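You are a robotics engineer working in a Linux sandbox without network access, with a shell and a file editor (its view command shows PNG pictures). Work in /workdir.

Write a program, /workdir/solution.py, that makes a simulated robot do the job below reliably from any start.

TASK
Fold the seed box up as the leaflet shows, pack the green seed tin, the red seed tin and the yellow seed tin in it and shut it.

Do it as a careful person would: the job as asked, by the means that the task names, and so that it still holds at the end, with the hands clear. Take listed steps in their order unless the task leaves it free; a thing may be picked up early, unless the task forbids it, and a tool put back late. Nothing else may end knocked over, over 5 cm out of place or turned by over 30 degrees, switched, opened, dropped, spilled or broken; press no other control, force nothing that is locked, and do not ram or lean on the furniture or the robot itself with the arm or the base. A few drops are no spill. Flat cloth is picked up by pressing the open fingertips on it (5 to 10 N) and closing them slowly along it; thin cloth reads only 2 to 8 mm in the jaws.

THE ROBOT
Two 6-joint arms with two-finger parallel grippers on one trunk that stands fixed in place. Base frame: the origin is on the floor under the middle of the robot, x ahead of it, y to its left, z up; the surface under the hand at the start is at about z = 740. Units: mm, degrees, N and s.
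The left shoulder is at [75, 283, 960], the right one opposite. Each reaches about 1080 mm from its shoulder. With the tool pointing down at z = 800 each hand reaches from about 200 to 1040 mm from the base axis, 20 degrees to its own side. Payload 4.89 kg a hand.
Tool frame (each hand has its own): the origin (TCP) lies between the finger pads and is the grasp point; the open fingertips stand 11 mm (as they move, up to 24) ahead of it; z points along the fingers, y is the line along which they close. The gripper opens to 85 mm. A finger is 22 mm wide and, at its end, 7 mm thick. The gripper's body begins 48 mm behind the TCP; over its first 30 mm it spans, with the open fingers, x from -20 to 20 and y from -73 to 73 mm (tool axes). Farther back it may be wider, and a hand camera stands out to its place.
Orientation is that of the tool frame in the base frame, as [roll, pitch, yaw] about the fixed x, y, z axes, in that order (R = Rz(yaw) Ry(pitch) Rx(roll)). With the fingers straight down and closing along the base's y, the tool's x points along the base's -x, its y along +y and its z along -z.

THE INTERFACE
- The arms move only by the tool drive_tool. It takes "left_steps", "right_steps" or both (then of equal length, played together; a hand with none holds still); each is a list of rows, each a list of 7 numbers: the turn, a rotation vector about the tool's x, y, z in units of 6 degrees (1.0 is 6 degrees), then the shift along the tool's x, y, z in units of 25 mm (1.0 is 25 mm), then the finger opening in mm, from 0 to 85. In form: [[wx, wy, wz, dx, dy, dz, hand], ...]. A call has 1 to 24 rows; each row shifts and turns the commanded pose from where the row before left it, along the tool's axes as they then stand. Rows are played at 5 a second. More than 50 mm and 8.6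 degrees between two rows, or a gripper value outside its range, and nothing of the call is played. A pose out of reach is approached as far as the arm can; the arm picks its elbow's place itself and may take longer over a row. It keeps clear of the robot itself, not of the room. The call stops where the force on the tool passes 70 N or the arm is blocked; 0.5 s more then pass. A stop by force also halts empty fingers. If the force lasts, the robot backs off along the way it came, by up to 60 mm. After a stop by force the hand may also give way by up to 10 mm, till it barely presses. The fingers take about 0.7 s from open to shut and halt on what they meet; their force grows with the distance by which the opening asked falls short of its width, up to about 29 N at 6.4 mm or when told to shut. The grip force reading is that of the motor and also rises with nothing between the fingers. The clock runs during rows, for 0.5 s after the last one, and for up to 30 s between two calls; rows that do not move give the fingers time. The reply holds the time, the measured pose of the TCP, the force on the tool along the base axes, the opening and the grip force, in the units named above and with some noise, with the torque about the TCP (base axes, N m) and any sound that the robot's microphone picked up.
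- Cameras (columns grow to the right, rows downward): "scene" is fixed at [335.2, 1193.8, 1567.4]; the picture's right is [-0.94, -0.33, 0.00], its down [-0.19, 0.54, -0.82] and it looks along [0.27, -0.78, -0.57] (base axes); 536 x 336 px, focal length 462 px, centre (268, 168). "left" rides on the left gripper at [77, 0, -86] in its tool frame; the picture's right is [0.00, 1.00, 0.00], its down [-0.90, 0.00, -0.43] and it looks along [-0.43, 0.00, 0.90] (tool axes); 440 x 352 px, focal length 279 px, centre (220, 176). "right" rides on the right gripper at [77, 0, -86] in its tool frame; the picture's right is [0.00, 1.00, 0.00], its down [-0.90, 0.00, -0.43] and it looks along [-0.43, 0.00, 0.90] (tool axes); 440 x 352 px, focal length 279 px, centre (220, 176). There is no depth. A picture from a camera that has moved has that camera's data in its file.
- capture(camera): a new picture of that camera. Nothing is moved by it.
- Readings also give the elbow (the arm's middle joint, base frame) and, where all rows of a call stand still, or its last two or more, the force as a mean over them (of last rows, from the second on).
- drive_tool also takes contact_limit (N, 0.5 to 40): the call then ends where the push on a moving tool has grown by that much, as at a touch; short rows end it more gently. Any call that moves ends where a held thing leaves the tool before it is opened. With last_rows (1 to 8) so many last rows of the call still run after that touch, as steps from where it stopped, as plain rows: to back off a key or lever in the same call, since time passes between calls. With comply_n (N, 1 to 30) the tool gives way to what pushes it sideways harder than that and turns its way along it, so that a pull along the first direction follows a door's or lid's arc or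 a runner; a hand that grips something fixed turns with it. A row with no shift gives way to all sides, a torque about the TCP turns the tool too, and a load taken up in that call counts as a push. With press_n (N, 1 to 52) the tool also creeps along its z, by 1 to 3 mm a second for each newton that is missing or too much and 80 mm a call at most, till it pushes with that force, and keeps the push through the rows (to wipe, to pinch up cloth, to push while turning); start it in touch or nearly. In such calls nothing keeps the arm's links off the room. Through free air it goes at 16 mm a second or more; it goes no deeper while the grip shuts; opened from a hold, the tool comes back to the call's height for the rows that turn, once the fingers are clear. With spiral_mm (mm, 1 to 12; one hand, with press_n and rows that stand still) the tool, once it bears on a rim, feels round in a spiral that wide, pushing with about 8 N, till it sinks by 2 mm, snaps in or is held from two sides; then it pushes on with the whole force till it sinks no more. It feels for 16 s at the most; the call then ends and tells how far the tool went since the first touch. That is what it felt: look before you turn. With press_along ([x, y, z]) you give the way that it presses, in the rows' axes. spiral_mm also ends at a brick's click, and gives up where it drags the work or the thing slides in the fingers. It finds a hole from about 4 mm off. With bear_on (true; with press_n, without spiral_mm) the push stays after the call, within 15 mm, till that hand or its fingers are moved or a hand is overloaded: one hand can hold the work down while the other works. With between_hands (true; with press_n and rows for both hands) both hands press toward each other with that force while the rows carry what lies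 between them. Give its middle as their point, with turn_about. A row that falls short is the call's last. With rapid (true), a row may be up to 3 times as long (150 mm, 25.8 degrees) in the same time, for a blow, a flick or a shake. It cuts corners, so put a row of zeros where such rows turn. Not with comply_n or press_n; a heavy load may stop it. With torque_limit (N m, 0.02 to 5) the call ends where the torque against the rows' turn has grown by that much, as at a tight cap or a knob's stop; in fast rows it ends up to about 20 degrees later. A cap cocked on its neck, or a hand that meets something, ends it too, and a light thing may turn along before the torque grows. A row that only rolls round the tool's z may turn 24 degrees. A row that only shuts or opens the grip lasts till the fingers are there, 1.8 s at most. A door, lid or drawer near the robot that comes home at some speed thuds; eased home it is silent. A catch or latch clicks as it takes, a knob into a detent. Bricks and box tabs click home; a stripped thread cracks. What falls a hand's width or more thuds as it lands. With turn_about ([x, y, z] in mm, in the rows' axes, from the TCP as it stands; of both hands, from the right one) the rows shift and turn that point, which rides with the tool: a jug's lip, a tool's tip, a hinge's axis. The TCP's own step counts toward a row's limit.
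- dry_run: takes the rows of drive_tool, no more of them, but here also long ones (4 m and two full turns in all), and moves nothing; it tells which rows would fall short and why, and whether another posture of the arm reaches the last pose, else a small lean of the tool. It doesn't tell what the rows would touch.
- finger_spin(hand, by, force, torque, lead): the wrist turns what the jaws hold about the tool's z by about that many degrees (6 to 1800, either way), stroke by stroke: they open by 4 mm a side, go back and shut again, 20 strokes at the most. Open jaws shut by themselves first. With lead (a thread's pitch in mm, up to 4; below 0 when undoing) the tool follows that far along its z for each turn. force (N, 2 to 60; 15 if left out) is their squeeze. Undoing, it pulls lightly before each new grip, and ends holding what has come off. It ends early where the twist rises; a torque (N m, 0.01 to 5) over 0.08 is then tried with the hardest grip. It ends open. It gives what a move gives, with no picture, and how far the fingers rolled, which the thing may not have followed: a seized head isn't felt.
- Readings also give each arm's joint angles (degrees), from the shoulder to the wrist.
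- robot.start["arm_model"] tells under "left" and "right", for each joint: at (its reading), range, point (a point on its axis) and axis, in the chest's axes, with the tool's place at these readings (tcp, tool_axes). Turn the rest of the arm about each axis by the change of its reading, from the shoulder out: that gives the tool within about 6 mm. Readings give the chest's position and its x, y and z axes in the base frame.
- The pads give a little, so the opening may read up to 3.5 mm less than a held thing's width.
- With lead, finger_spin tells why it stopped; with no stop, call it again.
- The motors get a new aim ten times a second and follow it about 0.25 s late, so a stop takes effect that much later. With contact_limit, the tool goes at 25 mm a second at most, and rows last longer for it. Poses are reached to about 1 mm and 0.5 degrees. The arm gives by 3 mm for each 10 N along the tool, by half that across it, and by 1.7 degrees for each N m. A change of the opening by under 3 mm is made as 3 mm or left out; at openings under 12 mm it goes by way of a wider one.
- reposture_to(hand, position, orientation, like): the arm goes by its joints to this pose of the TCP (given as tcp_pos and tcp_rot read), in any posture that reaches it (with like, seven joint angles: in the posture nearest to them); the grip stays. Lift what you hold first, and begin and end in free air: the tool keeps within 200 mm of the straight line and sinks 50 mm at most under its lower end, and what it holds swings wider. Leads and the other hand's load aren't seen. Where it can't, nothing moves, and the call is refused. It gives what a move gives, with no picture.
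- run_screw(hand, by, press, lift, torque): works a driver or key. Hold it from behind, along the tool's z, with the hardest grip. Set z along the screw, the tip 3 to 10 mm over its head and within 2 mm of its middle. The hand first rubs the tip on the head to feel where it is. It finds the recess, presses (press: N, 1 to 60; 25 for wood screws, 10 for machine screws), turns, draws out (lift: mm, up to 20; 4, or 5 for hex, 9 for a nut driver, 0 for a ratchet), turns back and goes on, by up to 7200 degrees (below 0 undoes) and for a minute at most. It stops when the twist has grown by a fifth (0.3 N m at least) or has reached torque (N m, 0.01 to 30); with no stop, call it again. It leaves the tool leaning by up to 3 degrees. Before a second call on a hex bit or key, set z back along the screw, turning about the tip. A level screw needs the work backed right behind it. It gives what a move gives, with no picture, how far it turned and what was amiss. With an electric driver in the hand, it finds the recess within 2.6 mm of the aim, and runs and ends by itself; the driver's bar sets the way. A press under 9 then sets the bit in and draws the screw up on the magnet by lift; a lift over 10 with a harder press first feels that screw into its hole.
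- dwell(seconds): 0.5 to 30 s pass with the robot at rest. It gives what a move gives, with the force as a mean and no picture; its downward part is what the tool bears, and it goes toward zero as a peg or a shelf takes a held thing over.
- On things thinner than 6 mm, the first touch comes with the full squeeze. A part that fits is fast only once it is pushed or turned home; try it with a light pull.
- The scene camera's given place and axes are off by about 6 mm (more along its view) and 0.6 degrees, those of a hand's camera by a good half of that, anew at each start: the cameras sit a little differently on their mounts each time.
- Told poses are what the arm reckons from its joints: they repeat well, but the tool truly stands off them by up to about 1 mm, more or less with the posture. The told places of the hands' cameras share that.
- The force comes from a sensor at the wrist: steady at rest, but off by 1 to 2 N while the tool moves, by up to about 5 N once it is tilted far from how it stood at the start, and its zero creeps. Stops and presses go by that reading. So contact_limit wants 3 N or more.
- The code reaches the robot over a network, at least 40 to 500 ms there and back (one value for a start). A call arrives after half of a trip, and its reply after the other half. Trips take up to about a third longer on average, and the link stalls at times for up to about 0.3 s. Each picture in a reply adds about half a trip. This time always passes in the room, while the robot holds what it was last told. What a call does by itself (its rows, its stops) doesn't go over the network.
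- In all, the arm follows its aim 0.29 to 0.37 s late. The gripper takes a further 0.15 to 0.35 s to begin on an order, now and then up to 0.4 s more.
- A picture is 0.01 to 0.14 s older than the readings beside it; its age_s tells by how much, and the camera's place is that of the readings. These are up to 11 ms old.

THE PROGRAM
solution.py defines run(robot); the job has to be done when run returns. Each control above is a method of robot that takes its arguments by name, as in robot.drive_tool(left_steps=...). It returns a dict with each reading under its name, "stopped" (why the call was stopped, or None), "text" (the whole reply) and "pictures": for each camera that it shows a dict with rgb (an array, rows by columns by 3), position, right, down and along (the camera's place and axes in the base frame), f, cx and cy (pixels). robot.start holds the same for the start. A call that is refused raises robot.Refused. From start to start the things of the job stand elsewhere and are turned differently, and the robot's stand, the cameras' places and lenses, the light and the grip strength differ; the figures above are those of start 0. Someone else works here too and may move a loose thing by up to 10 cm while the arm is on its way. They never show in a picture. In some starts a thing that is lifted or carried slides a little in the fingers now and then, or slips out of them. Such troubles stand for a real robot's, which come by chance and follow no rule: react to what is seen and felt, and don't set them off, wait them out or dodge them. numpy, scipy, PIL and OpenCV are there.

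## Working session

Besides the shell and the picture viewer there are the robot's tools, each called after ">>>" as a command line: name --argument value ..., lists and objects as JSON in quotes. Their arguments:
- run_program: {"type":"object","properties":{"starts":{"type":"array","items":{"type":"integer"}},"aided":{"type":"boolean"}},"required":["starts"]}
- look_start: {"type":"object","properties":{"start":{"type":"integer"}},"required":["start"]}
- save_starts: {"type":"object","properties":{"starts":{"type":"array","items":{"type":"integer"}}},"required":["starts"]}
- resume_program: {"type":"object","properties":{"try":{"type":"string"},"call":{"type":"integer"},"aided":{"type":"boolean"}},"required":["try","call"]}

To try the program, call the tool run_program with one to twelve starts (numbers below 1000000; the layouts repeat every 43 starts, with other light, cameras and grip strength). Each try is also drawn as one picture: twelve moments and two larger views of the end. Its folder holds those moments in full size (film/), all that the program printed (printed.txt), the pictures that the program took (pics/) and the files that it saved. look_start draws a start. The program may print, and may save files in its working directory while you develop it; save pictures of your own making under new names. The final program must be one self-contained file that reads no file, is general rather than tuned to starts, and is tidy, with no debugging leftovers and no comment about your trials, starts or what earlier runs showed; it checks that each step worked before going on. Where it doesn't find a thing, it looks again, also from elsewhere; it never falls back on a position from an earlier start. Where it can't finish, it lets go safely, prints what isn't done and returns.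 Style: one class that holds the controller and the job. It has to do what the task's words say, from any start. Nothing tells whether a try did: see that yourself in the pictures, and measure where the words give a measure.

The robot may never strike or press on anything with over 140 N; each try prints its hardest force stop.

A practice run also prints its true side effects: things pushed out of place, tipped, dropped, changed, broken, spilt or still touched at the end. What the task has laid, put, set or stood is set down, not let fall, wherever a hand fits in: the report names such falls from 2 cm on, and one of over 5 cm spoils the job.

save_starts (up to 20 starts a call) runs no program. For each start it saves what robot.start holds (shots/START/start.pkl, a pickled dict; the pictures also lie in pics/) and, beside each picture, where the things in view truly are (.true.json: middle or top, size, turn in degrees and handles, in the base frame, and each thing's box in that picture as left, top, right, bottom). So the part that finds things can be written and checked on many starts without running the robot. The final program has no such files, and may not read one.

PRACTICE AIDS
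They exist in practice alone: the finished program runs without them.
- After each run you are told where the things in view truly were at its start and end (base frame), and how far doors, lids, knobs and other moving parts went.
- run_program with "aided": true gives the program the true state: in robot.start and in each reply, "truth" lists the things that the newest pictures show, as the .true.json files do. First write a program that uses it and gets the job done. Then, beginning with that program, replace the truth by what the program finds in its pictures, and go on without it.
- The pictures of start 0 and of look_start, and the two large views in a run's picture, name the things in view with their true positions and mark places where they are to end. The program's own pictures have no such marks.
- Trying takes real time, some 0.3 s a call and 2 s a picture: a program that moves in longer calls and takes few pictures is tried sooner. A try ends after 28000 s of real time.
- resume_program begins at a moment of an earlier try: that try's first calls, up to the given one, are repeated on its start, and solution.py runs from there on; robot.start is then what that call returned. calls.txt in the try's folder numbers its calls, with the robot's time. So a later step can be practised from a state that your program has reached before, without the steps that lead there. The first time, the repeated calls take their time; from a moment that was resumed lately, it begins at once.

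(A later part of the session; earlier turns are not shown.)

>>> run_program --starts '[57,59,86,87,88,89,90,91,92,93,94,95]' --aided true

```text
start 57: the program ran to its end; ended at 706 s after 335 calls; force stops 0; side effects: none; picture: runs/060_start57/film.png
truly, at the start (base frame, mm): seed box middle [762.0, 67.0, 741.0], turned 7.0 degrees; seed tin middle [849.0, -387.0, 749.0], turned 18.0 degrees; seed box inside top [762.0, 69.0, 743.0], turned 7.0 degrees; seed tin middle [764.0, -231.0, 749.0], turned 90.0 degrees; seed tin middle [966.0, -128.0, 749.0], turned 59.0 degrees; seed box left back ear middle [627.0, 169.0, 741.0], turned to 0.0 degrees (shut 90.0, open 0.0); seed box left side middle [641.0, 53.0, 741.0], turned to 0.0 degrees (shut 90.0, open 0.0); seed box back wall middle [748.0, 184.0, 741.0], turned to -0.0 degrees (shut 90.0, open 0.0); seed box left lid wing middle [623.0, 285.0, 741.0], turned to 0.0 degrees (shut 90.0, open 0.0); seed box left front ear middle [655.0, -64.0, 741.0], turned to -0.0 degrees (shut 90.0, open 0.0); seed box lid middle [735.0, 295.0, 741.0], turned to 0.0 degrees (shut 90.0, open 0.0); seed box front wall middle [776.0, -49.0, 741.0], turned to -0.0 degrees (shut 90.0, open 0.0); seed box wall top middle [779.0, -78.0, 741.0], turned to -0.0 degrees (shut 90.0, open 0.0); seed box right back ear middle [869.0, 198.0, 741.0], turned to 0.0 degrees (shut 90.0, open 0.0); seed box right side middle [883.0, 82.0, 741.0], turned to 0.0 degrees (shut 90.0, open 0.0); seed box inner wall middle [783.0, -106.0, 741.0], turned to -0.0 degrees (shut 90.0, open 0.0)
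truly, at the end (base frame, mm): seed box middle [711.0, 145.0, 741.0], turned -1.0 degrees; seed box inside top [711.0, 147.0, 743.0], turned -1.0 degrees; seed box wall top middle [710.0, 56.0, 793.0], turned to 89.4 degrees (shut 90.0, open 0.0); seed box lid flap middle [711.0, 65.0, 771.0], turned to 87.0 degrees (shut 90.0, open 0.0); seed box lid middle [712.0, 152.0, 792.0], turned to 92.6 degrees (shut 90.0, open 0.0); seed box inner wall middle [710.0, 60.0, 767.0], turned to 89.8 degrees (shut 90.0, open 0.0); seed box front wall middle [710.0, 53.0, 767.0], turned to 89.4 degrees (shut 90.0, open 0.0); seed box left lid wing middle [619.0, 150.0, 772.0], turned to 89.2 degrees (shut 90.0, open 0.0); seed box left side middle [615.0, 146.0, 767.0], turned to 90.3 degrees (shut 90.0, open 0.0); seed box right lid wing middle [802.0, 148.0, 772.0], turned to 93.3 degrees (shut 90.0, open 0.0); seed box right side middle [808.0, 144.0, 767.0], turned to 90.2 degrees (shut 90.0, open 0.0); seed box left back ear middle [645.0, 234.0, 767.0], turned to 89.5 degrees (shut 90.0, open 0.0); seed box back wall middle [713.0, 238.0, 767.0], turned to 87.5 degrees (shut 90.0, open 0.0); seed box right back ear middle [780.0, 232.0, 767.0], turned to 89.5 degrees (shut 90.0, open 0.0)
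truly, parts that move: seed box left back ear turns from 90 (shut) to 0 (open) degrees: 0 at the start, -76.2 to 172 on the way, 89.5 at the end; seed box left side turns from 90 (shut) to 0 (open) degrees: 0 at the start, -0.4 to 160.2 on the way, 90.3 at the end; seed box back wall turns from 90 (shut) to 0 (open) degrees: -0 at the start, -0 to 90.8 on the way, 87.5 at the end; seed box left lid wing turns from 90 (shut) to 0 (open) degrees: 0 at the start, -0.6 to 171.4 on the way, 89.2 at the end; seed box left front ear turns from 90 (shut) to 0 (open) degrees: -0 at the start, -76.2 to 161.6 on the way, 89.6 at the end; seed box lid turns from 90 (shut) to 0 (open) degrees: 0 at the start, -4.8 to 92.6 on the way, 92.6 at the end; seed box front wall turns from 90 (shut) to 0 (open) degrees: -0 at the start, -0.1 to 90.5 on the way, 89.4 at the end; seed box wall top turns from 90 (shut) to 0 (open) degrees: -0 at the start, -0.1 to 98.4 on the way, 89.4 at the end
survey ok: call 3, 2s, real 5s
set_out ok: call 46, 80s, real 116s
fold_sides ok: call 79, 152s, real 255s
fold_ears ok: call 117, 255s, real 456s
fold_front ok: call 147, 334s, real 623s
fold_back_wall ok: call 160, 366s, real 679s
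fold_lid_flaps ok: call 225, 497s, real 953s
pack ok: call 309, 656s, real 1180s
shut ok: call 335, 706s, real 1282s
The box is folded, packed and shut.
FW=89 IW=90 LFE=90 LLW=89 LS=90 L=93 LF=87 RFE=90 RLW=93 RS=90 WT=89

start 59: the program ran to its end; ended at 655 s after 303 calls; force stops 0; side effects: none; picture: runs/060_start59/film.png
truly, at the start (base frame, mm): seed box middle [747.0, 202.0, 741.0], turned 2.0 degrees; seed tin middle [956.0, -66.0, 749.0], turned 87.0 degrees; seed box inside top [746.0, 204.0, 743.0], turned 2.0 degrees; seed tin middle [783.0, -71.0, 749.0], turned 160.0 degrees; seed tin middle [727.0, -250.0, 749.0], turned 128.0 degrees; seed box left back ear middle [621.0, 315.0, 741.0], turned to 0.0 degrees (shut 90.0, open 0.0); seed box left side middle [624.0, 198.0, 741.0], turned to 0.0 degrees (shut 90.0, open 0.0); seed box left lid wing middle [627.0, 431.0, 741.0], turned to 0.0 degrees (shut 90.0, open 0.0); seed box back wall middle [743.0, 319.0, 741.0], turned to -0.0 degrees (shut 90.0, open 0.0); seed box lid middle [739.0, 431.0, 741.0], turned to 0.0 degrees (shut 90.0, open 0.0); seed box left front ear middle [628.0, 81.0, 741.0], turned to -0.0 degrees (shut 90.0, open 0.0); seed box front wall middle [750.0, 85.0, 741.0], turned to -0.0 degrees (shut 90.0, open 0.0); seed box right back ear middle [865.0, 323.0, 741.0], turned to 0.0 degrees (shut 90.0, open 0.0); seed box lid flap middle [736.0, 539.0, 741.0], turned to 0.0 degrees (shut 90.0, open 0.0); seed box right lid wing middle [851.0, 438.0, 741.0], turned to 0.0 degrees (shut 90.0, open 0.0); seed box wall top middle [751.0, 56.0, 741.0], turned to -0.0 degrees (shut 90.0, open 0.0)
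truly, at the end (base frame, mm): seed box middle [707.0, 146.0, 741.0], turned 0.0 degrees; seed box inside top [707.0, 147.0, 743.0], turned 0.0 degrees; seed box wall top middle [707.0, 57.0, 793.0], turned to 89.2 degrees (shut 90.0, open 0.0); seed box lid flap middle [707.0, 65.0, 771.0], turned to 87.0 degrees (shut 90.0, open 0.0); seed box lid middle [707.0, 153.0, 792.0], turned to 92.7 degrees (shut 90.0, open 0.0); seed box front wall middle [707.0, 54.0, 767.0], turned to 89.4 degrees (shut 90.0, open 0.0); seed box left lid wing middle [615.0, 150.0, 772.0], turned to 89.9 degrees (shut 90.0, open 0.0); seed box left side middle [611.0, 146.0, 767.0], turned to 90.6 degrees (shut 90.0, open 0.0); seed box right lid wing middle [798.0, 149.0, 772.0], turned to 92.8 degrees (shut 90.0, open 0.0); seed box right side middle [803.0, 146.0, 767.0], turned to 90.6 degrees (shut 90.0, open 0.0); seed box left back ear middle [639.0, 234.0, 767.0], turned to 89.5 degrees (shut 90.0, open 0.0); seed box back wall middle [707.0, 238.0, 767.0], turned to 87.5 degrees (shut 90.0, open 0.0); seed box right back ear middle [775.0, 234.0, 767.0], turned to 89.5 degrees (shut 90.0, open 0.0)
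truly, parts that move: seed box left back ear turns from 90 (shut) to 0 (open) degrees: 0 at the start, -76 to 172 on the way, 89.5 at the end; seed box left side turns from 90 (shut) to 0 (open) degrees: 0 at the start, -0.4 to 160.2 on the way, 90.6 at the end; seed box left lid wing turns from 90 (shut) to 0 (open) degrees: 0 at the start, -0.1 to 167.8 on the way, 89.9 at the end; seed box back wall turns from 90 (shut) to 0 (open) degrees: -0 at the start, -0 to 90.8 on the way, 87.5 at the end; seed box lid turns from 90 (shut) to 0 (open) degrees: 0 at the start, -2.2 to 92.7 on the way, 92.7 at the end; seed box left front ear turns from 90 (shut) to 0 (open) degrees: -0 at the start, -76.2 to 161.2 on the way, 89.6 at the end; seed box front wall turns from 90 (shut) to 0 (open) degrees: -0 at the start, -0 to 90.6 on the way, 89.4 at the end; seed box right back ear turns from 90 (shut) to 0 (open) degrees: 0 at the start, -77.9 to 172 on the way, 89.5 at the end
survey ok: call 3, 2s, real 5s
set_out ok: call 50, 84s, real 123s
fold_sides ok: call 83, 157s, real 259s
fold_ears ok: call 122, 264s, real 460s
fold_front ok: call 153, 346s, real 629s
fold_back_wall ok: call 166, 379s, real 685s
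fold_lid_flaps ok: call 231, 511s, real 951s
pack ok: call 277, 604s, real 1090s
shut ok: call 303, 655s, real 1193s
The box is folded, packed and shut.
FW=89 IW=90 LFE=90 LLW=90 LS=91 L=93 LF=87 RFE=90 RLW=93 RS=91 WT=89

start 86: the program ran to its end; ended at 684 s after 305 calls; force stops 0; side effects: none; picture: runs/060_start86/film.png
truly, at the start (base frame, mm): seed box middle [777.0, 216.0, 741.0], turned -3.0 degrees; seed tin middle [653.0, -119.0, 749.0], turned -137.0 degrees; seed box inside top [777.0, 218.0, 743.0], turned -3.0 degrees; seed tin middle [802.0, -133.0, 749.0], turned 127.0 degrees; seed tin middle [955.0, -119.0, 749.0], turned -72.0 degrees; seed box left back ear middle [660.0, 338.0, 741.0], turned to 0.0 degrees (shut 90.0, open 0.0); seed box left side middle [655.0, 221.0, 741.0], turned to 0.0 degrees (shut 90.0, open 0.0); seed box left lid wing middle [676.0, 453.0, 741.0], turned to 0.0 degrees (shut 90.0, open 0.0); seed box back wall middle [782.0, 333.0, 741.0], turned to -0.0 degrees (shut 90.0, open 0.0); seed box lid middle [787.0, 445.0, 741.0], turned to 0.0 degrees (shut 90.0, open 0.0); seed box left front ear middle [650.0, 104.0, 741.0], turned to -0.0 degrees (shut 90.0, open 0.0); seed box front wall middle [772.0, 99.0, 741.0], turned to -0.0 degrees (shut 90.0, open 0.0); seed box lid flap middle [792.0, 552.0, 741.0], turned to 0.0 degrees (shut 90.0, open 0.0); seed box right back ear middle [904.0, 327.0, 741.0], turned to 0.0 degrees (shut 90.0, open 0.0); seed box wall top middle [771.0, 70.0, 741.0], turned to -0.0 degrees (shut 90.0, open 0.0); seed box right lid wing middle [899.0, 443.0, 741.0], turned to 0.0 degrees (shut 90.0, open 0.0)
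truly, at the end (base frame, mm): seed box middle [661.0, 190.0, 741.0], turned -1.0 degrees; seed box inside top [661.0, 192.0, 743.0], turned -1.0 degrees; seed box wall top middle [660.0, 101.0, 793.0], turned to 89.7 degrees (shut 90.0, open 0.0); seed box lid flap middle [660.0, 110.0, 770.0], turned to 86.9 degrees (shut 90.0, open 0.0); seed box lid middle [661.0, 197.0, 792.0], turned to 92.8 degrees (shut 90.0, open 0.0); seed box inner wall middle [660.0, 105.0, 767.0], turned to 89.5 degrees (shut 90.0, open 0.0); seed box front wall middle [660.0, 98.0, 767.0], turned to 89.4 degrees (shut 90.0, open 0.0); seed box left lid wing middle [569.0, 195.0, 772.0], turned to 89.4 degrees (shut 90.0, open 0.0); seed box left side middle [565.0, 191.0, 767.0], turned to 90.2 degrees (shut 90.0, open 0.0); seed box right lid wing middle [752.0, 193.0, 772.0], turned to 94.1 degrees (shut 90.0, open 0.0); seed box right side middle [758.0, 189.0, 767.0], turned to 90.4 degrees (shut 90.0, open 0.0); seed box left back ear middle [595.0, 279.0, 767.0], turned to 89.6 degrees (shut 90.0, open 0.0); seed box back wall middle [662.0, 283.0, 767.0], turned to 87.6 degrees (shut 90.0, open 0.0); seed box right back ear middle [730.0, 278.0, 767.0], turned to 89.5 degrees (shut 90.0, open 0.0)
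truly, parts that move: seed box left back ear turns from 90 (shut) to 0 (open) degrees: 0 at the start, -76.3 to 172 on the way, 89.6 at the end; seed box left side turns from 90 (shut) to 0 (open) degrees: 0 at the start, -0.1 to 160.6 on the way, 90.2 at the end; seed box left lid wing turns from 90 (shut) to 0 (open) degrees: 0 at the start, 0 to 168.6 on the way, 89.4 at the end; seed box back wall turns from 90 (shut) to 0 (open) degrees: -0 at the start, -0 to 90.8 on the way, 87.6 at the end; seed box lid turns from 90 (shut) to 0 (open) degrees: 0 at the start, -2.3 to 92.8 on the way, 92.8 at the end; seed box left front ear turns from 90 (shut) to 0 (open) degrees: -0 at the start, -77.3 to 164.2 on the way, 89.6 at the end; seed box front wall turns from 90 (shut) to 0 (open) degrees: -0 at the start, -0 to 90.6 on the way, 89.4 at the end; seed box lid flap turns from 90 (shut) to 0 (open) degrees: 0 at the start, 0 to 110.1 on the way, 86.9 at the end
survey ok: call 3, 2s, real 5s
set_out ok: call 56, 102s, real 147s
fold_sides ok: call 88, 175s, real 281s
fold_ears ok: call 126, 283s, real 486s
fold_front ok: call 157, 367s, real 657s
fold_back_wall ok: call 169, 399s, real 715s
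fold_lid_flaps ok: call 234, 536s, real 981s
pack ok: call 279, 629s, real 1121s
shut ok: call 305, 684s, real 1229s
The box is folded, packed and shut.
FW=89 IW=90 LFE=90 LLW=89 LS=90 L=93 LF=87 RFE=90 RLW=94 RS=90 WT=90

start 87: the program ran to its end; ended at 642 s after 299 calls; force stops 0; side effects: none; picture: runs/060_start87/film.png
truly, at the start (base frame, mm): seed box middle [686.0, 198.0, 741.0], turned 2.0 degrees; seed tin middle [597.0, -169.0, 749.0], turned -56.0 degrees; seed box inside top [685.0, 199.0, 743.0], turned 2.0 degrees; seed tin middle [771.0, -71.0, 749.0], turned 146.0 degrees; seed tin middle [874.0, -109.0, 749.0], turned 87.0 degrees; seed box lid middle [677.0, 427.0, 741.0], turned to 0.0 degrees (shut 90.0, open 0.0); seed box back wall middle [681.0, 315.0, 741.0], turned to -0.0 degrees (shut 90.0, open 0.0); seed box left lid wing middle [565.0, 426.0, 741.0], turned to 0.0 degrees (shut 90.0, open 0.0); seed box lid flap middle [672.0, 534.0, 741.0], turned to 0.0 degrees (shut 90.0, open 0.0); seed box right lid wing middle [788.0, 435.0, 741.0], turned to 0.0 degrees (shut 90.0, open 0.0); seed box left back ear middle [559.0, 310.0, 741.0], turned to 0.0 degrees (shut 90.0, open 0.0); seed box right back ear middle [803.0, 319.0, 741.0], turned to 0.0 degrees (shut 90.0, open 0.0); seed box inner wall middle [692.0, 23.0, 741.0], turned to -0.0 degrees (shut 90.0, open 0.0); seed box wall top middle [691.0, 52.0, 741.0], turned to -0.0 degrees (shut 90.0, open 0.0); seed box left front ear middle [568.0, 76.0, 741.0], turned to -0.0 degrees (shut 90.0, open 0.0); seed box front wall middle [690.0, 81.0, 741.0], turned to -0.0 degrees (shut 90.0, open 0.0)
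truly, at the end (base frame, mm): seed box middle [607.0, 229.0, 741.0], turned -1.0 degrees; seed box inside top [607.0, 231.0, 743.0], turned -1.0 degrees; seed box wall top middle [605.0, 141.0, 793.0], turned to 87.7 degrees (shut 90.0, open 0.0); seed box lid flap middle [605.0, 149.0, 771.0], turned to 87.1 degrees (shut 90.0, open 0.0); seed box lid middle [607.0, 236.0, 792.0], turned to 92.6 degrees (shut 90.0, open 0.0); seed box inner wall middle [605.0, 145.0, 768.0], turned to 91.5 degrees (shut 90.0, open 0.0); seed box front wall middle [605.0, 137.0, 767.0], turned to 89.4 degrees (shut 90.0, open 0.0); seed box left lid wing middle [515.0, 235.0, 772.0], turned to 89.9 degrees (shut 90.0, open 0.0); seed box left side middle [510.0, 231.0, 767.0], turned to 90.1 degrees (shut 90.0, open 0.0); seed box right lid wing middle [698.0, 231.0, 772.0], turned to 93.0 degrees (shut 90.0, open 0.0); seed box right side middle [703.0, 227.0, 767.0], turned to 90.3 degrees (shut 90.0, open 0.0); seed box left back ear middle [541.0, 319.0, 767.0], turned to 89.5 degrees (shut 90.0, open 0.0); seed box back wall middle [609.0, 322.0, 767.0], turned to 87.5 degrees (shut 90.0, open 0.0); seed box right back ear middle [676.0, 316.0, 767.0], turned to 89.5 degrees (shut 90.0, open 0.0)
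truly, parts that move: seed box lid turns from 90 (shut) to 0 (open) degrees: 0 at the start, -2.3 to 92.6 on the way, 92.6 at the end; seed box back wall turns from 90 (shut) to 0 (open) degrees: -0 at the start, -0 to 90.8 on the way, 87.5 at the end; seed box left lid wing turns from 90 (shut) to 0 (open) degrees: 0 at the start, -0.2 to 166.2 on the way, 89.9 at the end; seed box lid flap turns from 90 (shut) to 0 (open) degrees: 0 at the start, 0 to 101.6 on the way, 87.1 at the end; seed box right lid wing turns from 90 (shut) to 0 (open) degrees: 0 at the start, 0 to 172 on the way, 93 at the end; seed box left back ear turns from 90 (shut) to 0 (open) degrees: 0 at the start, -75.8 to 172 on the way, 89.5 at the end; seed box right back ear turns from 90 (shut) to 0 (open) degrees: 0 at the start, -77.7 to 172 on the way, 89.5 at the end; seed box inner wall turns from 90 (shut) to 0 (open) degrees: -0 at the start, -1.5 to 108.9 on the way, 91.5 at the end
survey ok: call 3, 2s, real 6s
set_out ok: call 39, 66s, real 102s
fold_sides ok: call 72, 138s, real 239s
fold_ears ok: call 111, 242s, real 443s
fold_front ok: call 141, 321s, real 610s
fold_back_wall ok: call 153, 352s, real 669s
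202 retry fold_flap()
fold_lid_flaps ok: call 226, 498s, real 966s
pack ok: call 273, 592s, real 1107s
shut ok: call 299, 642s, real 1210s
The box is folded, packed and shut.
FW=89 IW=92 LFE=90 LLW=90 LS=90 L=93 LF=87 RFE=90 RLW=93 RS=90 WT=88

start 88: the program ran to its end; ended at 694 s after 325 calls; force stops 0; side effects: none; picture: runs/060_start88/film.png
truly, at the start (base frame, mm): seed box middle [824.0, 218.0, 741.0], turned 13.0 degrees; seed tin middle [682.0, -64.0, 749.0], turned 140.0 degrees; seed box inside top [824.0, 220.0, 743.0], turned 13.0 degrees; seed tin middle [818.0, -199.0, 749.0], turned 114.0 degrees; seed tin middle [1012.0, -67.0, 749.0], turned 151.0 degrees; seed box left side middle [705.0, 191.0, 741.0], turned to 0.0 degrees (shut 90.0, open 0.0); seed box left back ear middle [680.0, 305.0, 741.0], turned to 0.0 degrees (shut 90.0, open 0.0); seed box left front ear middle [731.0, 77.0, 741.0], turned to -0.0 degrees (shut 90.0, open 0.0); seed box left lid wing middle [664.0, 421.0, 741.0], turned to 0.0 degrees (shut 90.0, open 0.0); seed box back wall middle [799.0, 333.0, 741.0], turned to -0.0 degrees (shut 90.0, open 0.0); seed box lid middle [774.0, 442.0, 741.0], turned to 0.0 degrees (shut 90.0, open 0.0); seed box front wall middle [850.0, 104.0, 741.0], turned to -0.0 degrees (shut 90.0, open 0.0); seed box wall top middle [856.0, 76.0, 741.0], turned to -0.0 degrees (shut 90.0, open 0.0); seed box inner wall middle [863.0, 48.0, 741.0], turned to -0.0 degrees (shut 90.0, open 0.0)
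truly, at the end (base frame, mm): seed box middle [707.0, 148.0, 741.0], turned 1.0 degrees; seed box inside top [707.0, 149.0, 743.0], turned 1.0 degrees; seed box wall top middle [708.0, 59.0, 793.0], turned to 89.7 degrees (shut 90.0, open 0.0); seed box lid flap middle [708.0, 67.0, 770.0], turned to 87.0 degrees (shut 90.0, open 0.0); seed box lid middle [707.0, 155.0, 792.0], turned to 92.7 degrees (shut 90.0, open 0.0); seed box inner wall middle [708.0, 63.0, 767.0], turned to 89.5 degrees (shut 90.0, open 0.0); seed box front wall middle [708.0, 56.0, 767.0], turned to 89.4 degrees (shut 90.0, open 0.0); seed box left lid wing middle [615.0, 150.0, 772.0], turned to 89.6 degrees (shut 90.0, open 0.0); seed box left side middle [611.0, 146.0, 767.0], turned to 90.1 degrees (shut 90.0, open 0.0); seed box right lid wing middle [798.0, 153.0, 772.0], turned to 93.6 degrees (shut 90.0, open 0.0); seed box right side middle [804.0, 149.0, 767.0], turned to 90.2 degrees (shut 90.0, open 0.0); seed box left back ear middle [638.0, 235.0, 767.0], turned to 89.5 degrees (shut 90.0, open 0.0); seed box back wall middle [706.0, 240.0, 767.0], turned to 87.5 degrees (shut 90.0, open 0.0); seed box right back ear middle [774.0, 237.0, 767.0], turned to 89.5 degrees (shut 90.0, open 0.0)
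truly, parts that move: seed box left side turns from 90 (shut) to 0 (open) degrees: 0 at the start, -0.3 to 160.4 on the way, 90.1 at the end; seed box left back ear turns from 90 (shut) to 0 (open) degrees: 0 at the start, -76 to 172.1 on the way, 89.5 at the end; seed box left front ear turns from 90 (shut) to 0 (open) degrees: -0 at the start, -76.6 to 161.6 on the way, 89.6 at the end; seed box left lid wing turns from 90 (shut) to 0 (open) degrees: 0 at the start, -0.1 to 168.2 on the way, 89.6 at the end; seed box back wall turns from 90 (shut) to 0 (open) degrees: -0 at the start, -0 to 90.8 on the way, 87.5 at the end; seed box lid turns from 90 (shut) to 0 (open) degrees: 0 at the start, -2.3 to 92.7 on the way, 92.7 at the end; seed box front wall turns from 90 (shut) to 0 (open) degrees: -0 at the start, -0 to 90.5 on the way, 89.4 at the end; seed box wall top turns from 90 (shut) to 0 (open) degrees: -0 at the start, -0 to 98.1 on the way, 89.7 at the end
survey ok: call 3, 2s, real 5s
set_out ok: call 69, 115s, real 176s
fold_sides ok: call 102, 188s, real 318s
fold_ears ok: call 140, 292s, real 523s
fold_front ok: call 170, 375s, real 698s
fold_back_wall ok: call 182, 406s, real 761s
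231 retry fold_flap()
fold_lid_flaps ok: call 255, 555s, real 1063s
pack ok: call 301, 645s, real 1208s
shut ok: call 325, 694s, real 1314s
The box is folded, packed and shut.
FW=89 IW=90 LFE=90 LLW=90 LS=90 L=93 LF=87 RFE=90 RLW=94 RS=90 WT=90

start 89: the program ran to its end; ended at 740 s after 332 calls; force stops 0; side effects: none; picture: runs/060_start89/film.png
truly, at the start (base frame, mm): seed box middle [743.0, 218.0, 741.0], turned 12.0 degrees; seed tin middle [639.0, -25.0, 749.0], turned 3.0 degrees; seed box inside top [742.0, 220.0, 743.0], turned 12.0 degrees; seed tin middle [740.0, -133.0, 749.0], turned -123.0 degrees; seed tin middle [859.0, -180.0, 749.0], turned 107.0 degrees; seed box back wall middle [717.0, 332.0, 741.0], turned to -0.0 degrees (shut 90.0, open 0.0); seed box left back ear middle [598.0, 306.0, 741.0], turned to 0.0 degrees (shut 90.0, open 0.0); seed box lid middle [693.0, 442.0, 741.0], turned to 0.0 degrees (shut 90.0, open 0.0); seed box left side middle [623.0, 192.0, 741.0], turned to 0.0 degrees (shut 90.0, open 0.0); seed box left lid wing middle [583.0, 421.0, 741.0], turned to 0.0 degrees (shut 90.0, open 0.0); seed box right back ear middle [837.0, 358.0, 741.0], turned to 0.0 degrees (shut 90.0, open 0.0); seed box right side middle [862.0, 244.0, 741.0], turned to 0.0 degrees (shut 90.0, open 0.0); seed box right lid wing middle [802.0, 469.0, 741.0], turned to 0.0 degrees (shut 90.0, open 0.0); seed box front wall middle [768.0, 103.0, 741.0], turned to -0.0 degrees (shut 90.0, open 0.0); seed box lid flap middle [670.0, 547.0, 741.0], turned to 0.0 degrees (shut 90.0, open 0.0); seed box left front ear middle [649.0, 77.0, 741.0], turned to -0.0 degrees (shut 90.0, open 0.0)
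truly, at the end (base frame, mm): seed box middle [609.0, 233.0, 741.0], turned -1.0 degrees; seed box inside top [609.0, 235.0, 743.0], turned -1.0 degrees; seed box wall top middle [608.0, 145.0, 793.0], turned to 89.6 degrees (shut 90.0, open 0.0); seed box lid flap middle [608.0, 153.0, 770.0], turned to 86.9 degrees (shut 90.0, open 0.0); seed box lid middle [609.0, 240.0, 792.0], turned to 92.8 degrees (shut 90.0, open 0.0); seed box inner wall middle [608.0, 148.0, 767.0], turned to 89.6 degrees (shut 90.0, open 0.0); seed box front wall middle [608.0, 141.0, 767.0], turned to 89.4 degrees (shut 90.0, open 0.0); seed box left lid wing middle [517.0, 238.0, 772.0], turned to 89.4 degrees (shut 90.0, open 0.0); seed box left side middle [513.0, 234.0, 767.0], turned to 90.3 degrees (shut 90.0, open 0.0); seed box right lid wing middle [700.0, 236.0, 772.0], turned to 94.7 degrees (shut 90.0, open 0.0); seed box right side middle [706.0, 232.0, 767.0], turned to 90.3 degrees (shut 90.0, open 0.0); seed box left back ear middle [542.0, 322.0, 767.0], turned to 89.9 degrees (shut 90.0, open 0.0); seed box back wall middle [610.0, 326.0, 767.0], turned to 87.6 degrees (shut 90.0, open 0.0); seed box right back ear middle [678.0, 321.0, 767.0], turned to 89.5 degrees (shut 90.0, open 0.0)
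truly, parts that move: seed box back wall turns from 90 (shut) to 0 (open) degrees: -0 at the start, -0 to 90.8 on the way, 87.6 at the end; seed box left back ear turns from 90 (shut) to 0 (open) degrees: 0 at the start, -75 to 172 on the way, 89.9 at the end; seed box lid turns from 90 (shut) to 0 (open) degrees: 0 at the start, -2.5 to 92.8 on the way, 92.8 at the end; seed box left side turns from 90 (shut) to 0 (open) degrees: 0 at the start, -0.1 to 160.2 on the way, 90.3 at the end; seed box left lid wing turns from 90 (shut) to 0 (open) degrees: 0 at the start, -0.3 to 166.5 on the way, 89.4 at the end; seed box right back ear turns from 90 (shut) to 0 (open) degrees: 0 at the start, -78.2 to 172 on the way, 89.5 at the end; seed box right side turns from 90 (shut) to 0 (open) degrees: 0 at the start, 0 to 160.9 on the way, 90.3 at the end; seed box right lid wing turns from 90 (shut) to 0 (open) degrees: 0 at the start, 0 to 172 on the way, 94.7 at the end
survey ok: call 3, 2s, real 7s
set_out ok: call 65, 118s, real 175s
fold_sides ok: call 98, 194s, real 327s
fold_ears ok: call 136, 302s, real 548s
fold_front ok: call 166, 386s, real 731s
fold_back_wall ok: call 178, 418s, real 798s
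fold_lid_flaps ok: call 244, 558s, real 1087s
pack ok: call 306, 686s, real 1287s
shut ok: call 332, 739s, real 1403s
The box is folded, packed and shut.
FW=89 IW=90 LBE=90 LFE=90 LLW=89 LS=90 L=93 LF=87 RFE=90 RLW=95 RS=90 WT=90

start 90: the program ran to its end; ended at 666 s after 321 calls; force stops 0; side effects: none; picture: runs/060_start90/film.png
truly, at the start (base frame, mm): seed box middle [773.0, 283.0, 741.0], turned 12.0 degrees; seed tin middle [699.0, -137.0, 749.0], turned -146.0 degrees; seed box inside top [773.0, 284.0, 743.0], turned 12.0 degrees; seed tin middle [729.0, -10.0, 749.0], turned -55.0 degrees; seed tin middle [864.0, -192.0, 749.0], turned -153.0 degrees; seed box left side middle [654.0, 257.0, 741.0], turned to 0.0 degrees (shut 90.0, open 0.0); seed box left back ear middle [629.0, 371.0, 741.0], turned to 0.0 degrees (shut 90.0, open 0.0); seed box back wall middle [748.0, 397.0, 741.0], turned to -0.0 degrees (shut 90.0, open 0.0); seed box left front ear middle [679.0, 142.0, 741.0], turned to -0.0 degrees (shut 90.0, open 0.0); seed box front wall middle [798.0, 168.0, 741.0], turned to -0.0 degrees (shut 90.0, open 0.0); seed box left lid wing middle [614.0, 486.0, 741.0], turned to 0.0 degrees (shut 90.0, open 0.0); seed box lid middle [724.0, 507.0, 741.0], turned to 0.0 degrees (shut 90.0, open 0.0); seed box right side middle [892.0, 309.0, 741.0], turned to 0.0 degrees (shut 90.0, open 0.0); seed box right back ear middle [867.0, 423.0, 741.0], turned to 0.0 degrees (shut 90.0, open 0.0); seed box wall top middle [804.0, 140.0, 741.0], turned to -0.0 degrees (shut 90.0, open 0.0); seed box inner wall middle [810.0, 112.0, 741.0], turned to -0.0 degrees (shut 90.0, open 0.0)
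truly, at the end (base frame, mm): seed box middle [704.0, 140.0, 741.0], turned -1.0 degrees; seed box inside top [704.0, 141.0, 743.0], turned -1.0 degrees; seed box wall top middle [703.0, 51.0, 793.0], turned to 88.9 degrees (shut 90.0, open 0.0); seed box lid flap middle [703.0, 59.0, 771.0], turned to 87.1 degrees (shut 90.0, open 0.0); seed box lid middle [704.0, 147.0, 792.0], turned to 92.6 degrees (shut 90.0, open 0.0); seed box inner wall middle [703.0, 55.0, 768.0], turned to 90.3 degrees (shut 90.0, open 0.0); seed box front wall middle [703.0, 48.0, 767.0], turned to 89.4 degrees (shut 90.0, open 0.0); seed box left lid wing middle [612.0, 144.0, 772.0], turned to 89.6 degrees (shut 90.0, open 0.0); seed box left side middle [608.0, 141.0, 767.0], turned to 90.2 degrees (shut 90.0, open 0.0); seed box right lid wing middle [795.0, 142.0, 772.0], turned to 93.2 degrees (shut 90.0, open 0.0); seed box right side middle [801.0, 139.0, 767.0], turned to 90.3 degrees (shut 90.0, open 0.0); seed box left back ear middle [637.0, 229.0, 767.0], turned to 89.5 degrees (shut 90.0, open 0.0); seed box back wall middle [705.0, 232.0, 767.0], turned to 87.5 degrees (shut 90.0, open 0.0); seed box right back ear middle [773.0, 227.0, 767.0], turned to 89.5 degrees (shut 90.0, open 0.0)
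truly, parts that move: seed box left side turns from 90 (shut) to 0 (open) degrees: 0 at the start, -0.4 to 160.4 on the way, 90.2 at the end; seed box left back ear turns from 90 (shut) to 0 (open) degrees: 0 at the start, -76.6 to 172.1 on the way, 89.5 at the end; seed box back wall turns from 90 (shut) to 0 (open) degrees: -0 at the start, -0 to 90.8 on the way, 87.5 at the end; seed box left front ear turns from 90 (shut) to 0 (open) degrees: -0 at the start, -76.7 to 161.4 on the way, 89.6 at the end; seed box front wall turns from 90 (shut) to 0 (open) degrees: -0 at the start, -0 to 90.5 on the way, 89.4 at the end; seed box left lid wing turns from 90 (shut) to 0 (open) degrees: 0 at the start, -0.1 to 169.3 on the way, 89.6 at the end; seed box lid turns from 90 (shut) to 0 (open) degrees: 0 at the start, -3.6 to 92.6 on the way, 92.6 at the end; seed box right side turns from 90 (shut) to 0 (open) degrees: 0 at the start, 0 to 160.7 on the way, 90.3 at the end
survey ok: call 3, 2s, real 6s
set_out ok: call 78, 128s, real 209s
fold_sides ok: call 111, 200s, real 354s
fold_ears ok: call 150, 305s, real 577s
fold_front ok: call 180, 383s, real 760s
fold_back_wall ok: call 192, 414s, real 822s
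fold_lid_flaps ok: call 257, 543s, real 1094s
pack ok: call 295, 617s, real 1216s
shut ok: call 321, 666s, real 1327s
The box is folded, packed and shut.
FW=89 IW=90 LFE=90 LLW=90 LS=90 L=93 LF=87 RFE=90 RLW=93 RS=90 WT=89

start 91: the program ran to its end; ended at 734 s after 326 calls; force stops 0; side effects: none; picture: runs/060_start91/film.png
truly, at the start (base frame, mm): seed box middle [829.0, 102.0, 741.0], turned 23.0 degrees; seed tin middle [751.0, -225.0, 749.0], turned -167.0 degrees; seed box inside top [828.0, 104.0, 743.0], turned 23.0 degrees; seed tin middle [715.0, -110.0, 749.0], turned 125.0 degrees; seed tin middle [956.0, -222.0, 749.0], turned -109.0 degrees; seed box left back ear middle [671.0, 162.0, 741.0], turned to 0.0 degrees (shut 90.0, open 0.0); seed box left lid wing middle [635.0, 273.0, 741.0], turned to 0.0 degrees (shut 90.0, open 0.0); seed box left side middle [716.0, 54.0, 741.0], turned to 0.0 degrees (shut 90.0, open 0.0); seed box left front ear middle [762.0, -54.0, 741.0], turned to -0.0 degrees (shut 90.0, open 0.0); seed box back wall middle [783.0, 210.0, 741.0], turned to -0.0 degrees (shut 90.0, open 0.0); seed box lid middle [739.0, 313.0, 741.0], turned to 0.0 degrees (shut 90.0, open 0.0); seed box lid flap middle [697.0, 412.0, 741.0], turned to 0.0 degrees (shut 90.0, open 0.0); seed box inner wall middle [897.0, -59.0, 741.0], turned to -0.0 degrees (shut 90.0, open 0.0); seed box wall top middle [886.0, -33.0, 741.0], turned to -0.0 degrees (shut 90.0, open 0.0)
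truly, at the end (base frame, mm): seed box middle [759.0, 91.0, 741.0], turned 1.0 degrees; seed box inside top [759.0, 92.0, 743.0], turned 1.0 degrees; seed box wall top middle [760.0, 2.0, 793.0], turned to 89.9 degrees (shut 90.0, open 0.0); seed box lid flap middle [760.0, 11.0, 770.0], turned to 86.9 degrees (shut 90.0, open 0.0); seed box lid middle [759.0, 98.0, 792.0], turned to 92.8 degrees (shut 90.0, open 0.0); seed box inner wall middle [760.0, 6.0, 767.0], turned to 89.3 degrees (shut 90.0, open 0.0); seed box front wall middle [760.0, -1.0, 767.0], turned to 89.4 degrees (shut 90.0, open 0.0); seed box left lid wing middle [667.0, 93.0, 772.0], turned to 89.7 degrees (shut 90.0, open 0.0); seed box left side middle [662.0, 89.0, 767.0], turned to 90.4 degrees (shut 90.0, open 0.0); seed box right lid wing middle [849.0, 96.0, 772.0], turned to 94.3 degrees (shut 90.0, open 0.0); seed box right side middle [855.0, 93.0, 767.0], turned to 90.4 degrees (shut 90.0, open 0.0); seed box left back ear middle [689.0, 178.0, 767.0], turned to 89.5 degrees (shut 90.0, open 0.0); seed box back wall middle [757.0, 183.0, 767.0], turned to 87.5 degrees (shut 90.0, open 0.0); seed box right back ear middle [825.0, 180.0, 767.0], turned to 89.5 degrees (shut 90.0, open 0.0)
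truly, parts that move: seed box left back ear turns from 90 (shut) to 0 (open) degrees: 0 at the start, -75 to 172 on the way, 89.5 at the end; seed box left lid wing turns from 90 (shut) to 0 (open) degrees: 0 at the start, -0.4 to 168.4 on the way, 89.7 at the end; seed box left side turns from 90 (shut) to 0 (open) degrees: 0 at the start, -0.5 to 160.4 on the way, 90.4 at the end; seed box left front ear turns from 90 (shut) to 0 (open) degrees: -0 at the start, -76.7 to 161.9 on the way, 89.6 at the end; seed box back wall turns from 90 (shut) to 0 (open) degrees: -0 at the start, -0 to 90.8 on the way, 87.5 at the end; seed box lid turns from 90 (shut) to 0 (open) degrees: 0 at the start, -2.4 to 92.8 on the way, 92.8 at the end; seed box lid flap turns from 90 (shut) to 0 (open) degrees: 0 at the start, 0 to 106.1 on the way, 86.9 at the end; seed box inner wall turns from 90 (shut) to 0 (open) degrees: -0 at the start, -1.6 to 109.2 on the way, 89.3 at the end
survey ok: call 3, 2s, real 5s
set_out ok: call 65, 122s, real 177s
fold_sides ok: call 98, 200s, real 324s
fold_ears ok: call 137, 309s, real 542s
fold_front ok: call 167, 393s, real 725s
fold_back_wall ok: call 180, 427s, real 788s
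229 retry fold_flap()
fold_lid_flaps ok: call 253, 586s, real 1100s
pack ok: call 300, 680s, real 1241s
shut ok: call 326, 733s, real 1351s
The box is folded, packed and shut.
FW=89 IW=89 LFE=90 LLW=90 LS=90 L=93 LF=87 RFE=90 RLW=94 RS=90 WT=90

start 92: the program ran to its end; ended at 911 s after 432 calls; force stops 0; side effects: none; picture: runs/060_start92/film.png
truly, at the start (base frame, mm): seed box middle [669.0, 110.0, 741.0], turned 20.0 degrees; seed tin middle [596.0, -236.0, 749.0], turned 80.0 degrees; seed box inside top [668.0, 112.0, 743.0], turned 20.0 degrees; seed tin middle [767.0, -185.0, 749.0], turned -127.0 degrees; seed tin middle [908.0, -241.0, 749.0], turned 93.0 degrees; seed box left back ear middle [514.0, 179.0, 741.0], turned to 0.0 degrees (shut 90.0, open 0.0); seed box left front ear middle [593.0, -42.0, 741.0], turned to -0.0 degrees (shut 90.0, open 0.0); seed box back wall middle [629.0, 220.0, 741.0], turned to -0.0 degrees (shut 90.0, open 0.0); seed box left side middle [554.0, 69.0, 741.0], turned to 0.0 degrees (shut 90.0, open 0.0); seed box left lid wing middle [485.0, 291.0, 741.0], turned to 0.0 degrees (shut 90.0, open 0.0); seed box inner wall middle [727.0, -54.0, 741.0], turned to -0.0 degrees (shut 90.0, open 0.0); seed box lid middle [591.0, 326.0, 741.0], turned to 0.0 degrees (shut 90.0, open 0.0); seed box wall top middle [718.0, -28.0, 741.0], turned to -0.0 degrees (shut 90.0, open 0.0); seed box front wall middle [708.0, 0.0, 741.0], turned to -0.0 degrees (shut 90.0, open 0.0); seed box right back ear middle [744.0, 261.0, 741.0], turned to 0.0 degrees (shut 90.0, open 0.0); seed box right lid wing middle [695.0, 367.0, 741.0], turned to 0.0 degrees (shut 90.0, open 0.0)
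truly, at the end (base frame, mm): seed box middle [604.0, 234.0, 741.0], turned 1.0 degrees; seed box inside top [604.0, 235.0, 743.0], turned 1.0 degrees; seed box wall top middle [606.0, 145.0, 793.0], turned to 88.9 degrees (shut 90.0, open 0.0); seed box lid flap middle [606.0, 154.0, 770.0], turned to 87.0 degrees (shut 90.0, open 0.0); seed box lid middle [604.0, 241.0, 792.0], turned to 92.7 degrees (shut 90.0, open 0.0); seed box inner wall middle [606.0, 149.0, 768.0], turned to 90.3 degrees (shut 90.0, open 0.0); seed box front wall middle [606.0, 142.0, 767.0], turned to 89.4 degrees (shut 90.0, open 0.0); seed box left lid wing middle [512.0, 236.0, 772.0], turned to 89.9 degrees (shut 90.0, open 0.0); seed box left side middle [508.0, 232.0, 767.0], turned to 91.4 degrees (shut 90.0, open 0.0); seed box right lid wing middle [695.0, 240.0, 772.0], turned to 93.5 degrees (shut 90.0, open 0.0); seed box right side middle [701.0, 236.0, 767.0], turned to 90.4 degrees (shut 90.0, open 0.0); seed box left back ear middle [535.0, 320.0, 766.0], turned to 90.3 degrees (shut 90.0, open 0.0); seed box back wall middle [602.0, 326.0, 767.0], turned to 87.6 degrees (shut 90.0, open 0.0); seed box right back ear middle [670.0, 324.0, 767.0], turned to 89.5 degrees (shut 90.0, open 0.0)
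truly, parts that move: seed box left back ear turns from 90 (shut) to 0 (open) degrees: 0 at the start, -76.3 to 172 on the way, 90.3 at the end; seed box left front ear turns from 90 (shut) to 0 (open) degrees: -0 at the start, -76.3 to 163.6 on the way, 89.6 at the end; seed box back wall turns from 90 (shut) to 0 (open) degrees: -0 at the start, -0 to 90.7 on the way, 87.6 at the end; seed box left side turns from 90 (shut) to 0 (open) degrees: 0 at the start, -0.2 to 160.3 on the way, 91.4 at the end; seed box left lid wing turns from 90 (shut) to 0 (open) degrees: 0 at the start, -0.5 to 167.5 on the way, 89.9 at the end; seed box inner wall turns from 90 (shut) to 0 (open) degrees: -0 at the start, -1.6 to 108.7 on the way, 90.3 at the end; seed box lid turns from 90 (shut) to 0 (open) degrees: 0 at the start, -2.2 to 92.7 on the way, 92.7 at the end; seed box wall top turns from 90 (shut) to 0 (open) degrees: -0 at the start, -0 to 98.4 on the way, 88.9 at the end
survey ok: call 3, 2s, real 5s
set_out ok: call 60, 102s, real 159s
fold_sides ok: call 93, 176s, real 298s
fold_ears ok: call 132, 284s, real 505s
fold_front ok: call 163, 369s, real 680s
fold_back_wall ok: call 175, 399s, real 730s
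fold_lid_flaps ok: call 240, 535s, real 997s
pack ok: call 406, 858s, real 1462s
shut ok: call 432, 910s, real 1536s
The box is folded, packed and shut.
FW=89 IW=90 LFE=90 LLW=90 LS=91 L=93 LF=87 RFE=90 RLW=94 RS=90 WT=89

start 93: the program ran to its end; ended at 932 s after 358 calls; force stops 1, the hardest at 70 N; side effects: none; picture: runs/060_start93/film.png
truly, at the start (base frame, mm): seed box middle [803.0, 146.0, 741.0], turned 28.0 degrees; seed tin middle [893.0, -138.0, 749.0], turned -9.0 degrees; seed box inside top [802.0, 148.0, 743.0], turned 28.0 degrees; seed tin middle [677.0, -127.0, 749.0], turned -131.0 degrees; seed tin middle [838.0, -261.0, 749.0], turned 142.0 degrees; seed box left lid wing middle [596.0, 300.0, 741.0], turned to 0.0 degrees (shut 90.0, open 0.0); seed box left back ear middle [641.0, 193.0, 741.0], turned to 0.0 degrees (shut 90.0, open 0.0); seed box lid middle [696.0, 349.0, 741.0], turned to 0.0 degrees (shut 90.0, open 0.0); seed box back wall middle [748.0, 250.0, 741.0], turned to -0.0 degrees (shut 90.0, open 0.0); seed box left side middle [695.0, 90.0, 741.0], turned to 0.0 degrees (shut 90.0, open 0.0); seed box lid flap middle [646.0, 445.0, 741.0], turned to 0.0 degrees (shut 90.0, open 0.0); seed box right lid wing middle [794.0, 404.0, 741.0], turned to 0.0 degrees (shut 90.0, open 0.0); seed box left front ear middle [749.0, -14.0, 741.0], turned to -0.0 degrees (shut 90.0, open 0.0); seed box right back ear middle [857.0, 307.0, 741.0], turned to 0.0 degrees (shut 90.0, open 0.0)
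truly, at the end (base frame, mm): seed box middle [664.0, 222.0, 741.0], turned 0.0 degrees; seed box inside top [664.0, 224.0, 743.0], turned 0.0 degrees; seed box wall top middle [664.0, 134.0, 793.0], turned to 89.1 degrees (shut 90.0, open 0.0); seed box lid flap middle [664.0, 142.0, 770.0], turned to 86.8 degrees (shut 90.0, open 0.0); seed box lid middle [664.0, 229.0, 792.0], turned to 92.9 degrees (shut 90.0, open 0.0); seed box inner wall middle [664.0, 137.0, 768.0], turned to 90.1 degrees (shut 90.0, open 0.0); seed box front wall middle [664.0, 130.0, 767.0], turned to 89.4 degrees (shut 90.0, open 0.0); seed box left lid wing middle [572.0, 226.0, 772.0], turned to 89.5 degrees (shut 90.0, open 0.0); seed box left side middle [567.0, 222.0, 767.0], turned to 90.0 degrees (shut 90.0, open 0.0); seed box right lid wing middle [754.0, 226.0, 772.0], turned to 96.1 degrees (shut 90.0, open 0.0); seed box right side middle [760.0, 222.0, 767.0], turned to 90.0 degrees (shut 90.0, open 0.0); seed box left back ear middle [596.0, 311.0, 767.0], turned to 89.8 degrees (shut 90.0, open 0.0); seed box back wall middle [664.0, 315.0, 767.0], turned to 87.6 degrees (shut 90.0, open 0.0); seed box right back ear middle [732.0, 310.0, 767.0], turned to 89.5 degrees (shut 90.0, open 0.0)
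truly, parts that move: seed box left lid wing turns from 90 (shut) to 0 (open) degrees: 0 at the start, -0.1 to 169.8 on the way, 89.5 at the end; seed box left back ear turns from 90 (shut) to 0 (open) degrees: 0 at the start, -76.3 to 172.1 on the way, 89.8 at the end; seed box lid turns from 90 (shut) to 0 (open) degrees: 0 at the start, -4.1 to 92.9 on the way, 92.9 at the end; seed box back wall turns from 90 (shut) to 0 (open) degrees: -0 at the start, -0 to 90.8 on the way, 87.6 at the end; seed box left side turns from 90 (shut) to 0 (open) degrees: 0 at the start, -0.3 to 160.4 on the way, 90 at the end; seed box lid flap turns from 90 (shut) to 0 (open) degrees: 0 at the start, 0 to 109.4 on the way, 86.8 at the end; seed box right lid wing turns from 90 (shut) to 0 (open) degrees: 0 at the start, 0 to 172 on the way, 96.1 at the end; seed box left front ear turns from 90 (shut) to 0 (open) degrees: -0 at the start, -76.7 to 162.3 on the way, 89.6 at the end
survey ok: call 3, 2s, real 7s
set_out ok: call 62, 136s, real 211s
fold_sides ok: call 95, 224s, real 384s
131 blocked fold_front_ear('far',) stopped in row 23 (left hand): the force on the tool passed 
fold_ears ok: call 161, 418s, real 741s
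fold_front ok: call 191, 513s, real 950s
fold_back_wall ok: call 203, 550s, real 1016s
fold_lid_flaps ok: call 268, 712s, real 1354s
pack ok: call 332, 868s, real 1567s
shut ok: call 358, 932s, real 1662s
The box is folded, packed and shut.
FW=89 IW=90 LFE=90 LLW=90 LS=90 L=93 LF=87 RFE=90 RLW=96 RS=90 WT=89

start 94: the program ran to its end; ended at 766 s after 325 calls; force stops 0; side effects: none; picture: runs/060_start94/film.png
truly, at the start (base frame, mm): seed box middle [655.0, 139.0, 741.0], turned 1.0 degrees; seed tin middle [670.0, -135.0, 749.0], turned 27.0 degrees; seed box inside top [655.0, 140.0, 743.0], turned 1.0 degrees; seed tin middle [701.0, -291.0, 749.0], turned -123.0 degrees; seed tin middle [961.0, -142.0, 749.0], turned 93.0 degrees; seed box back wall middle [653.0, 256.0, 741.0], turned to -0.0 degrees (shut 90.0, open 0.0); seed box right back ear middle [775.0, 258.0, 741.0], turned to 0.0 degrees (shut 90.0, open 0.0); seed box lid middle [650.0, 368.0, 741.0], turned to 0.0 degrees (shut 90.0, open 0.0); seed box right lid wing middle [762.0, 374.0, 741.0], turned to 0.0 degrees (shut 90.0, open 0.0); seed box right side middle [777.0, 141.0, 741.0], turned to 0.0 degrees (shut 90.0, open 0.0); seed box left back ear middle [531.0, 253.0, 741.0], turned to 0.0 degrees (shut 90.0, open 0.0); seed box left lid wing middle [538.0, 369.0, 741.0], turned to 0.0 degrees (shut 90.0, open 0.0); seed box lid flap middle [648.0, 475.0, 741.0], turned to 0.0 degrees (shut 90.0, open 0.0); seed box left side middle [533.0, 136.0, 741.0], turned to 0.0 degrees (shut 90.0, open 0.0); leaflet middle [992.0, 158.0, 873.0], turned -86.0 degrees; seed box inner wall middle [659.0, -36.0, 741.0], turned to -0.0 degrees (shut 90.0, open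 0.0)
truly, at the end (base frame, mm): seed box middle [610.0, 232.0, 741.0], turned -2.0 degrees; seed box inside top [610.0, 233.0, 743.0], turned -2.0 degrees; seed box wall top middle [607.0, 143.0, 793.0], turned to 90.4 degrees (shut 90.0, open 0.0); seed box lid flap middle [607.0, 151.0, 771.0], turned to 87.1 degrees (shut 90.0, open 0.0); seed box lid middle [610.0, 239.0, 792.0], turned to 92.6 degrees (shut 90.0, open 0.0); seed box inner wall middle [607.0, 147.0, 767.0], turned to 88.8 degrees (shut 90.0, open 0.0); seed box front wall middle [607.0, 140.0, 767.0], turned to 89.4 degrees (shut 90.0, open 0.0); seed box left lid wing middle [518.0, 238.0, 772.0], turned to 89.5 degrees (shut 90.0, open 0.0); seed box left side middle [513.0, 235.0, 767.0], turned to 90.2 degrees (shut 90.0, open 0.0); seed box right lid wing middle [700.0, 233.0, 772.0], turned to 94.8 degrees (shut 90.0, open 0.0); seed box right side middle [706.0, 229.0, 767.0], turned to 90.2 degrees (shut 90.0, open 0.0); seed box left back ear middle [544.0, 322.0, 767.0], turned to 89.8 degrees (shut 90.0, open 0.0); seed box back wall middle [612.0, 324.0, 767.0], turned to 87.5 degrees (shut 90.0, open 0.0); seed box right back ear middle [680.0, 318.0, 767.0], turned to 89.5 degrees (shut 90.0, open 0.0); leaflet middle [992.0, 158.0, 873.0], turned -86.0 degrees
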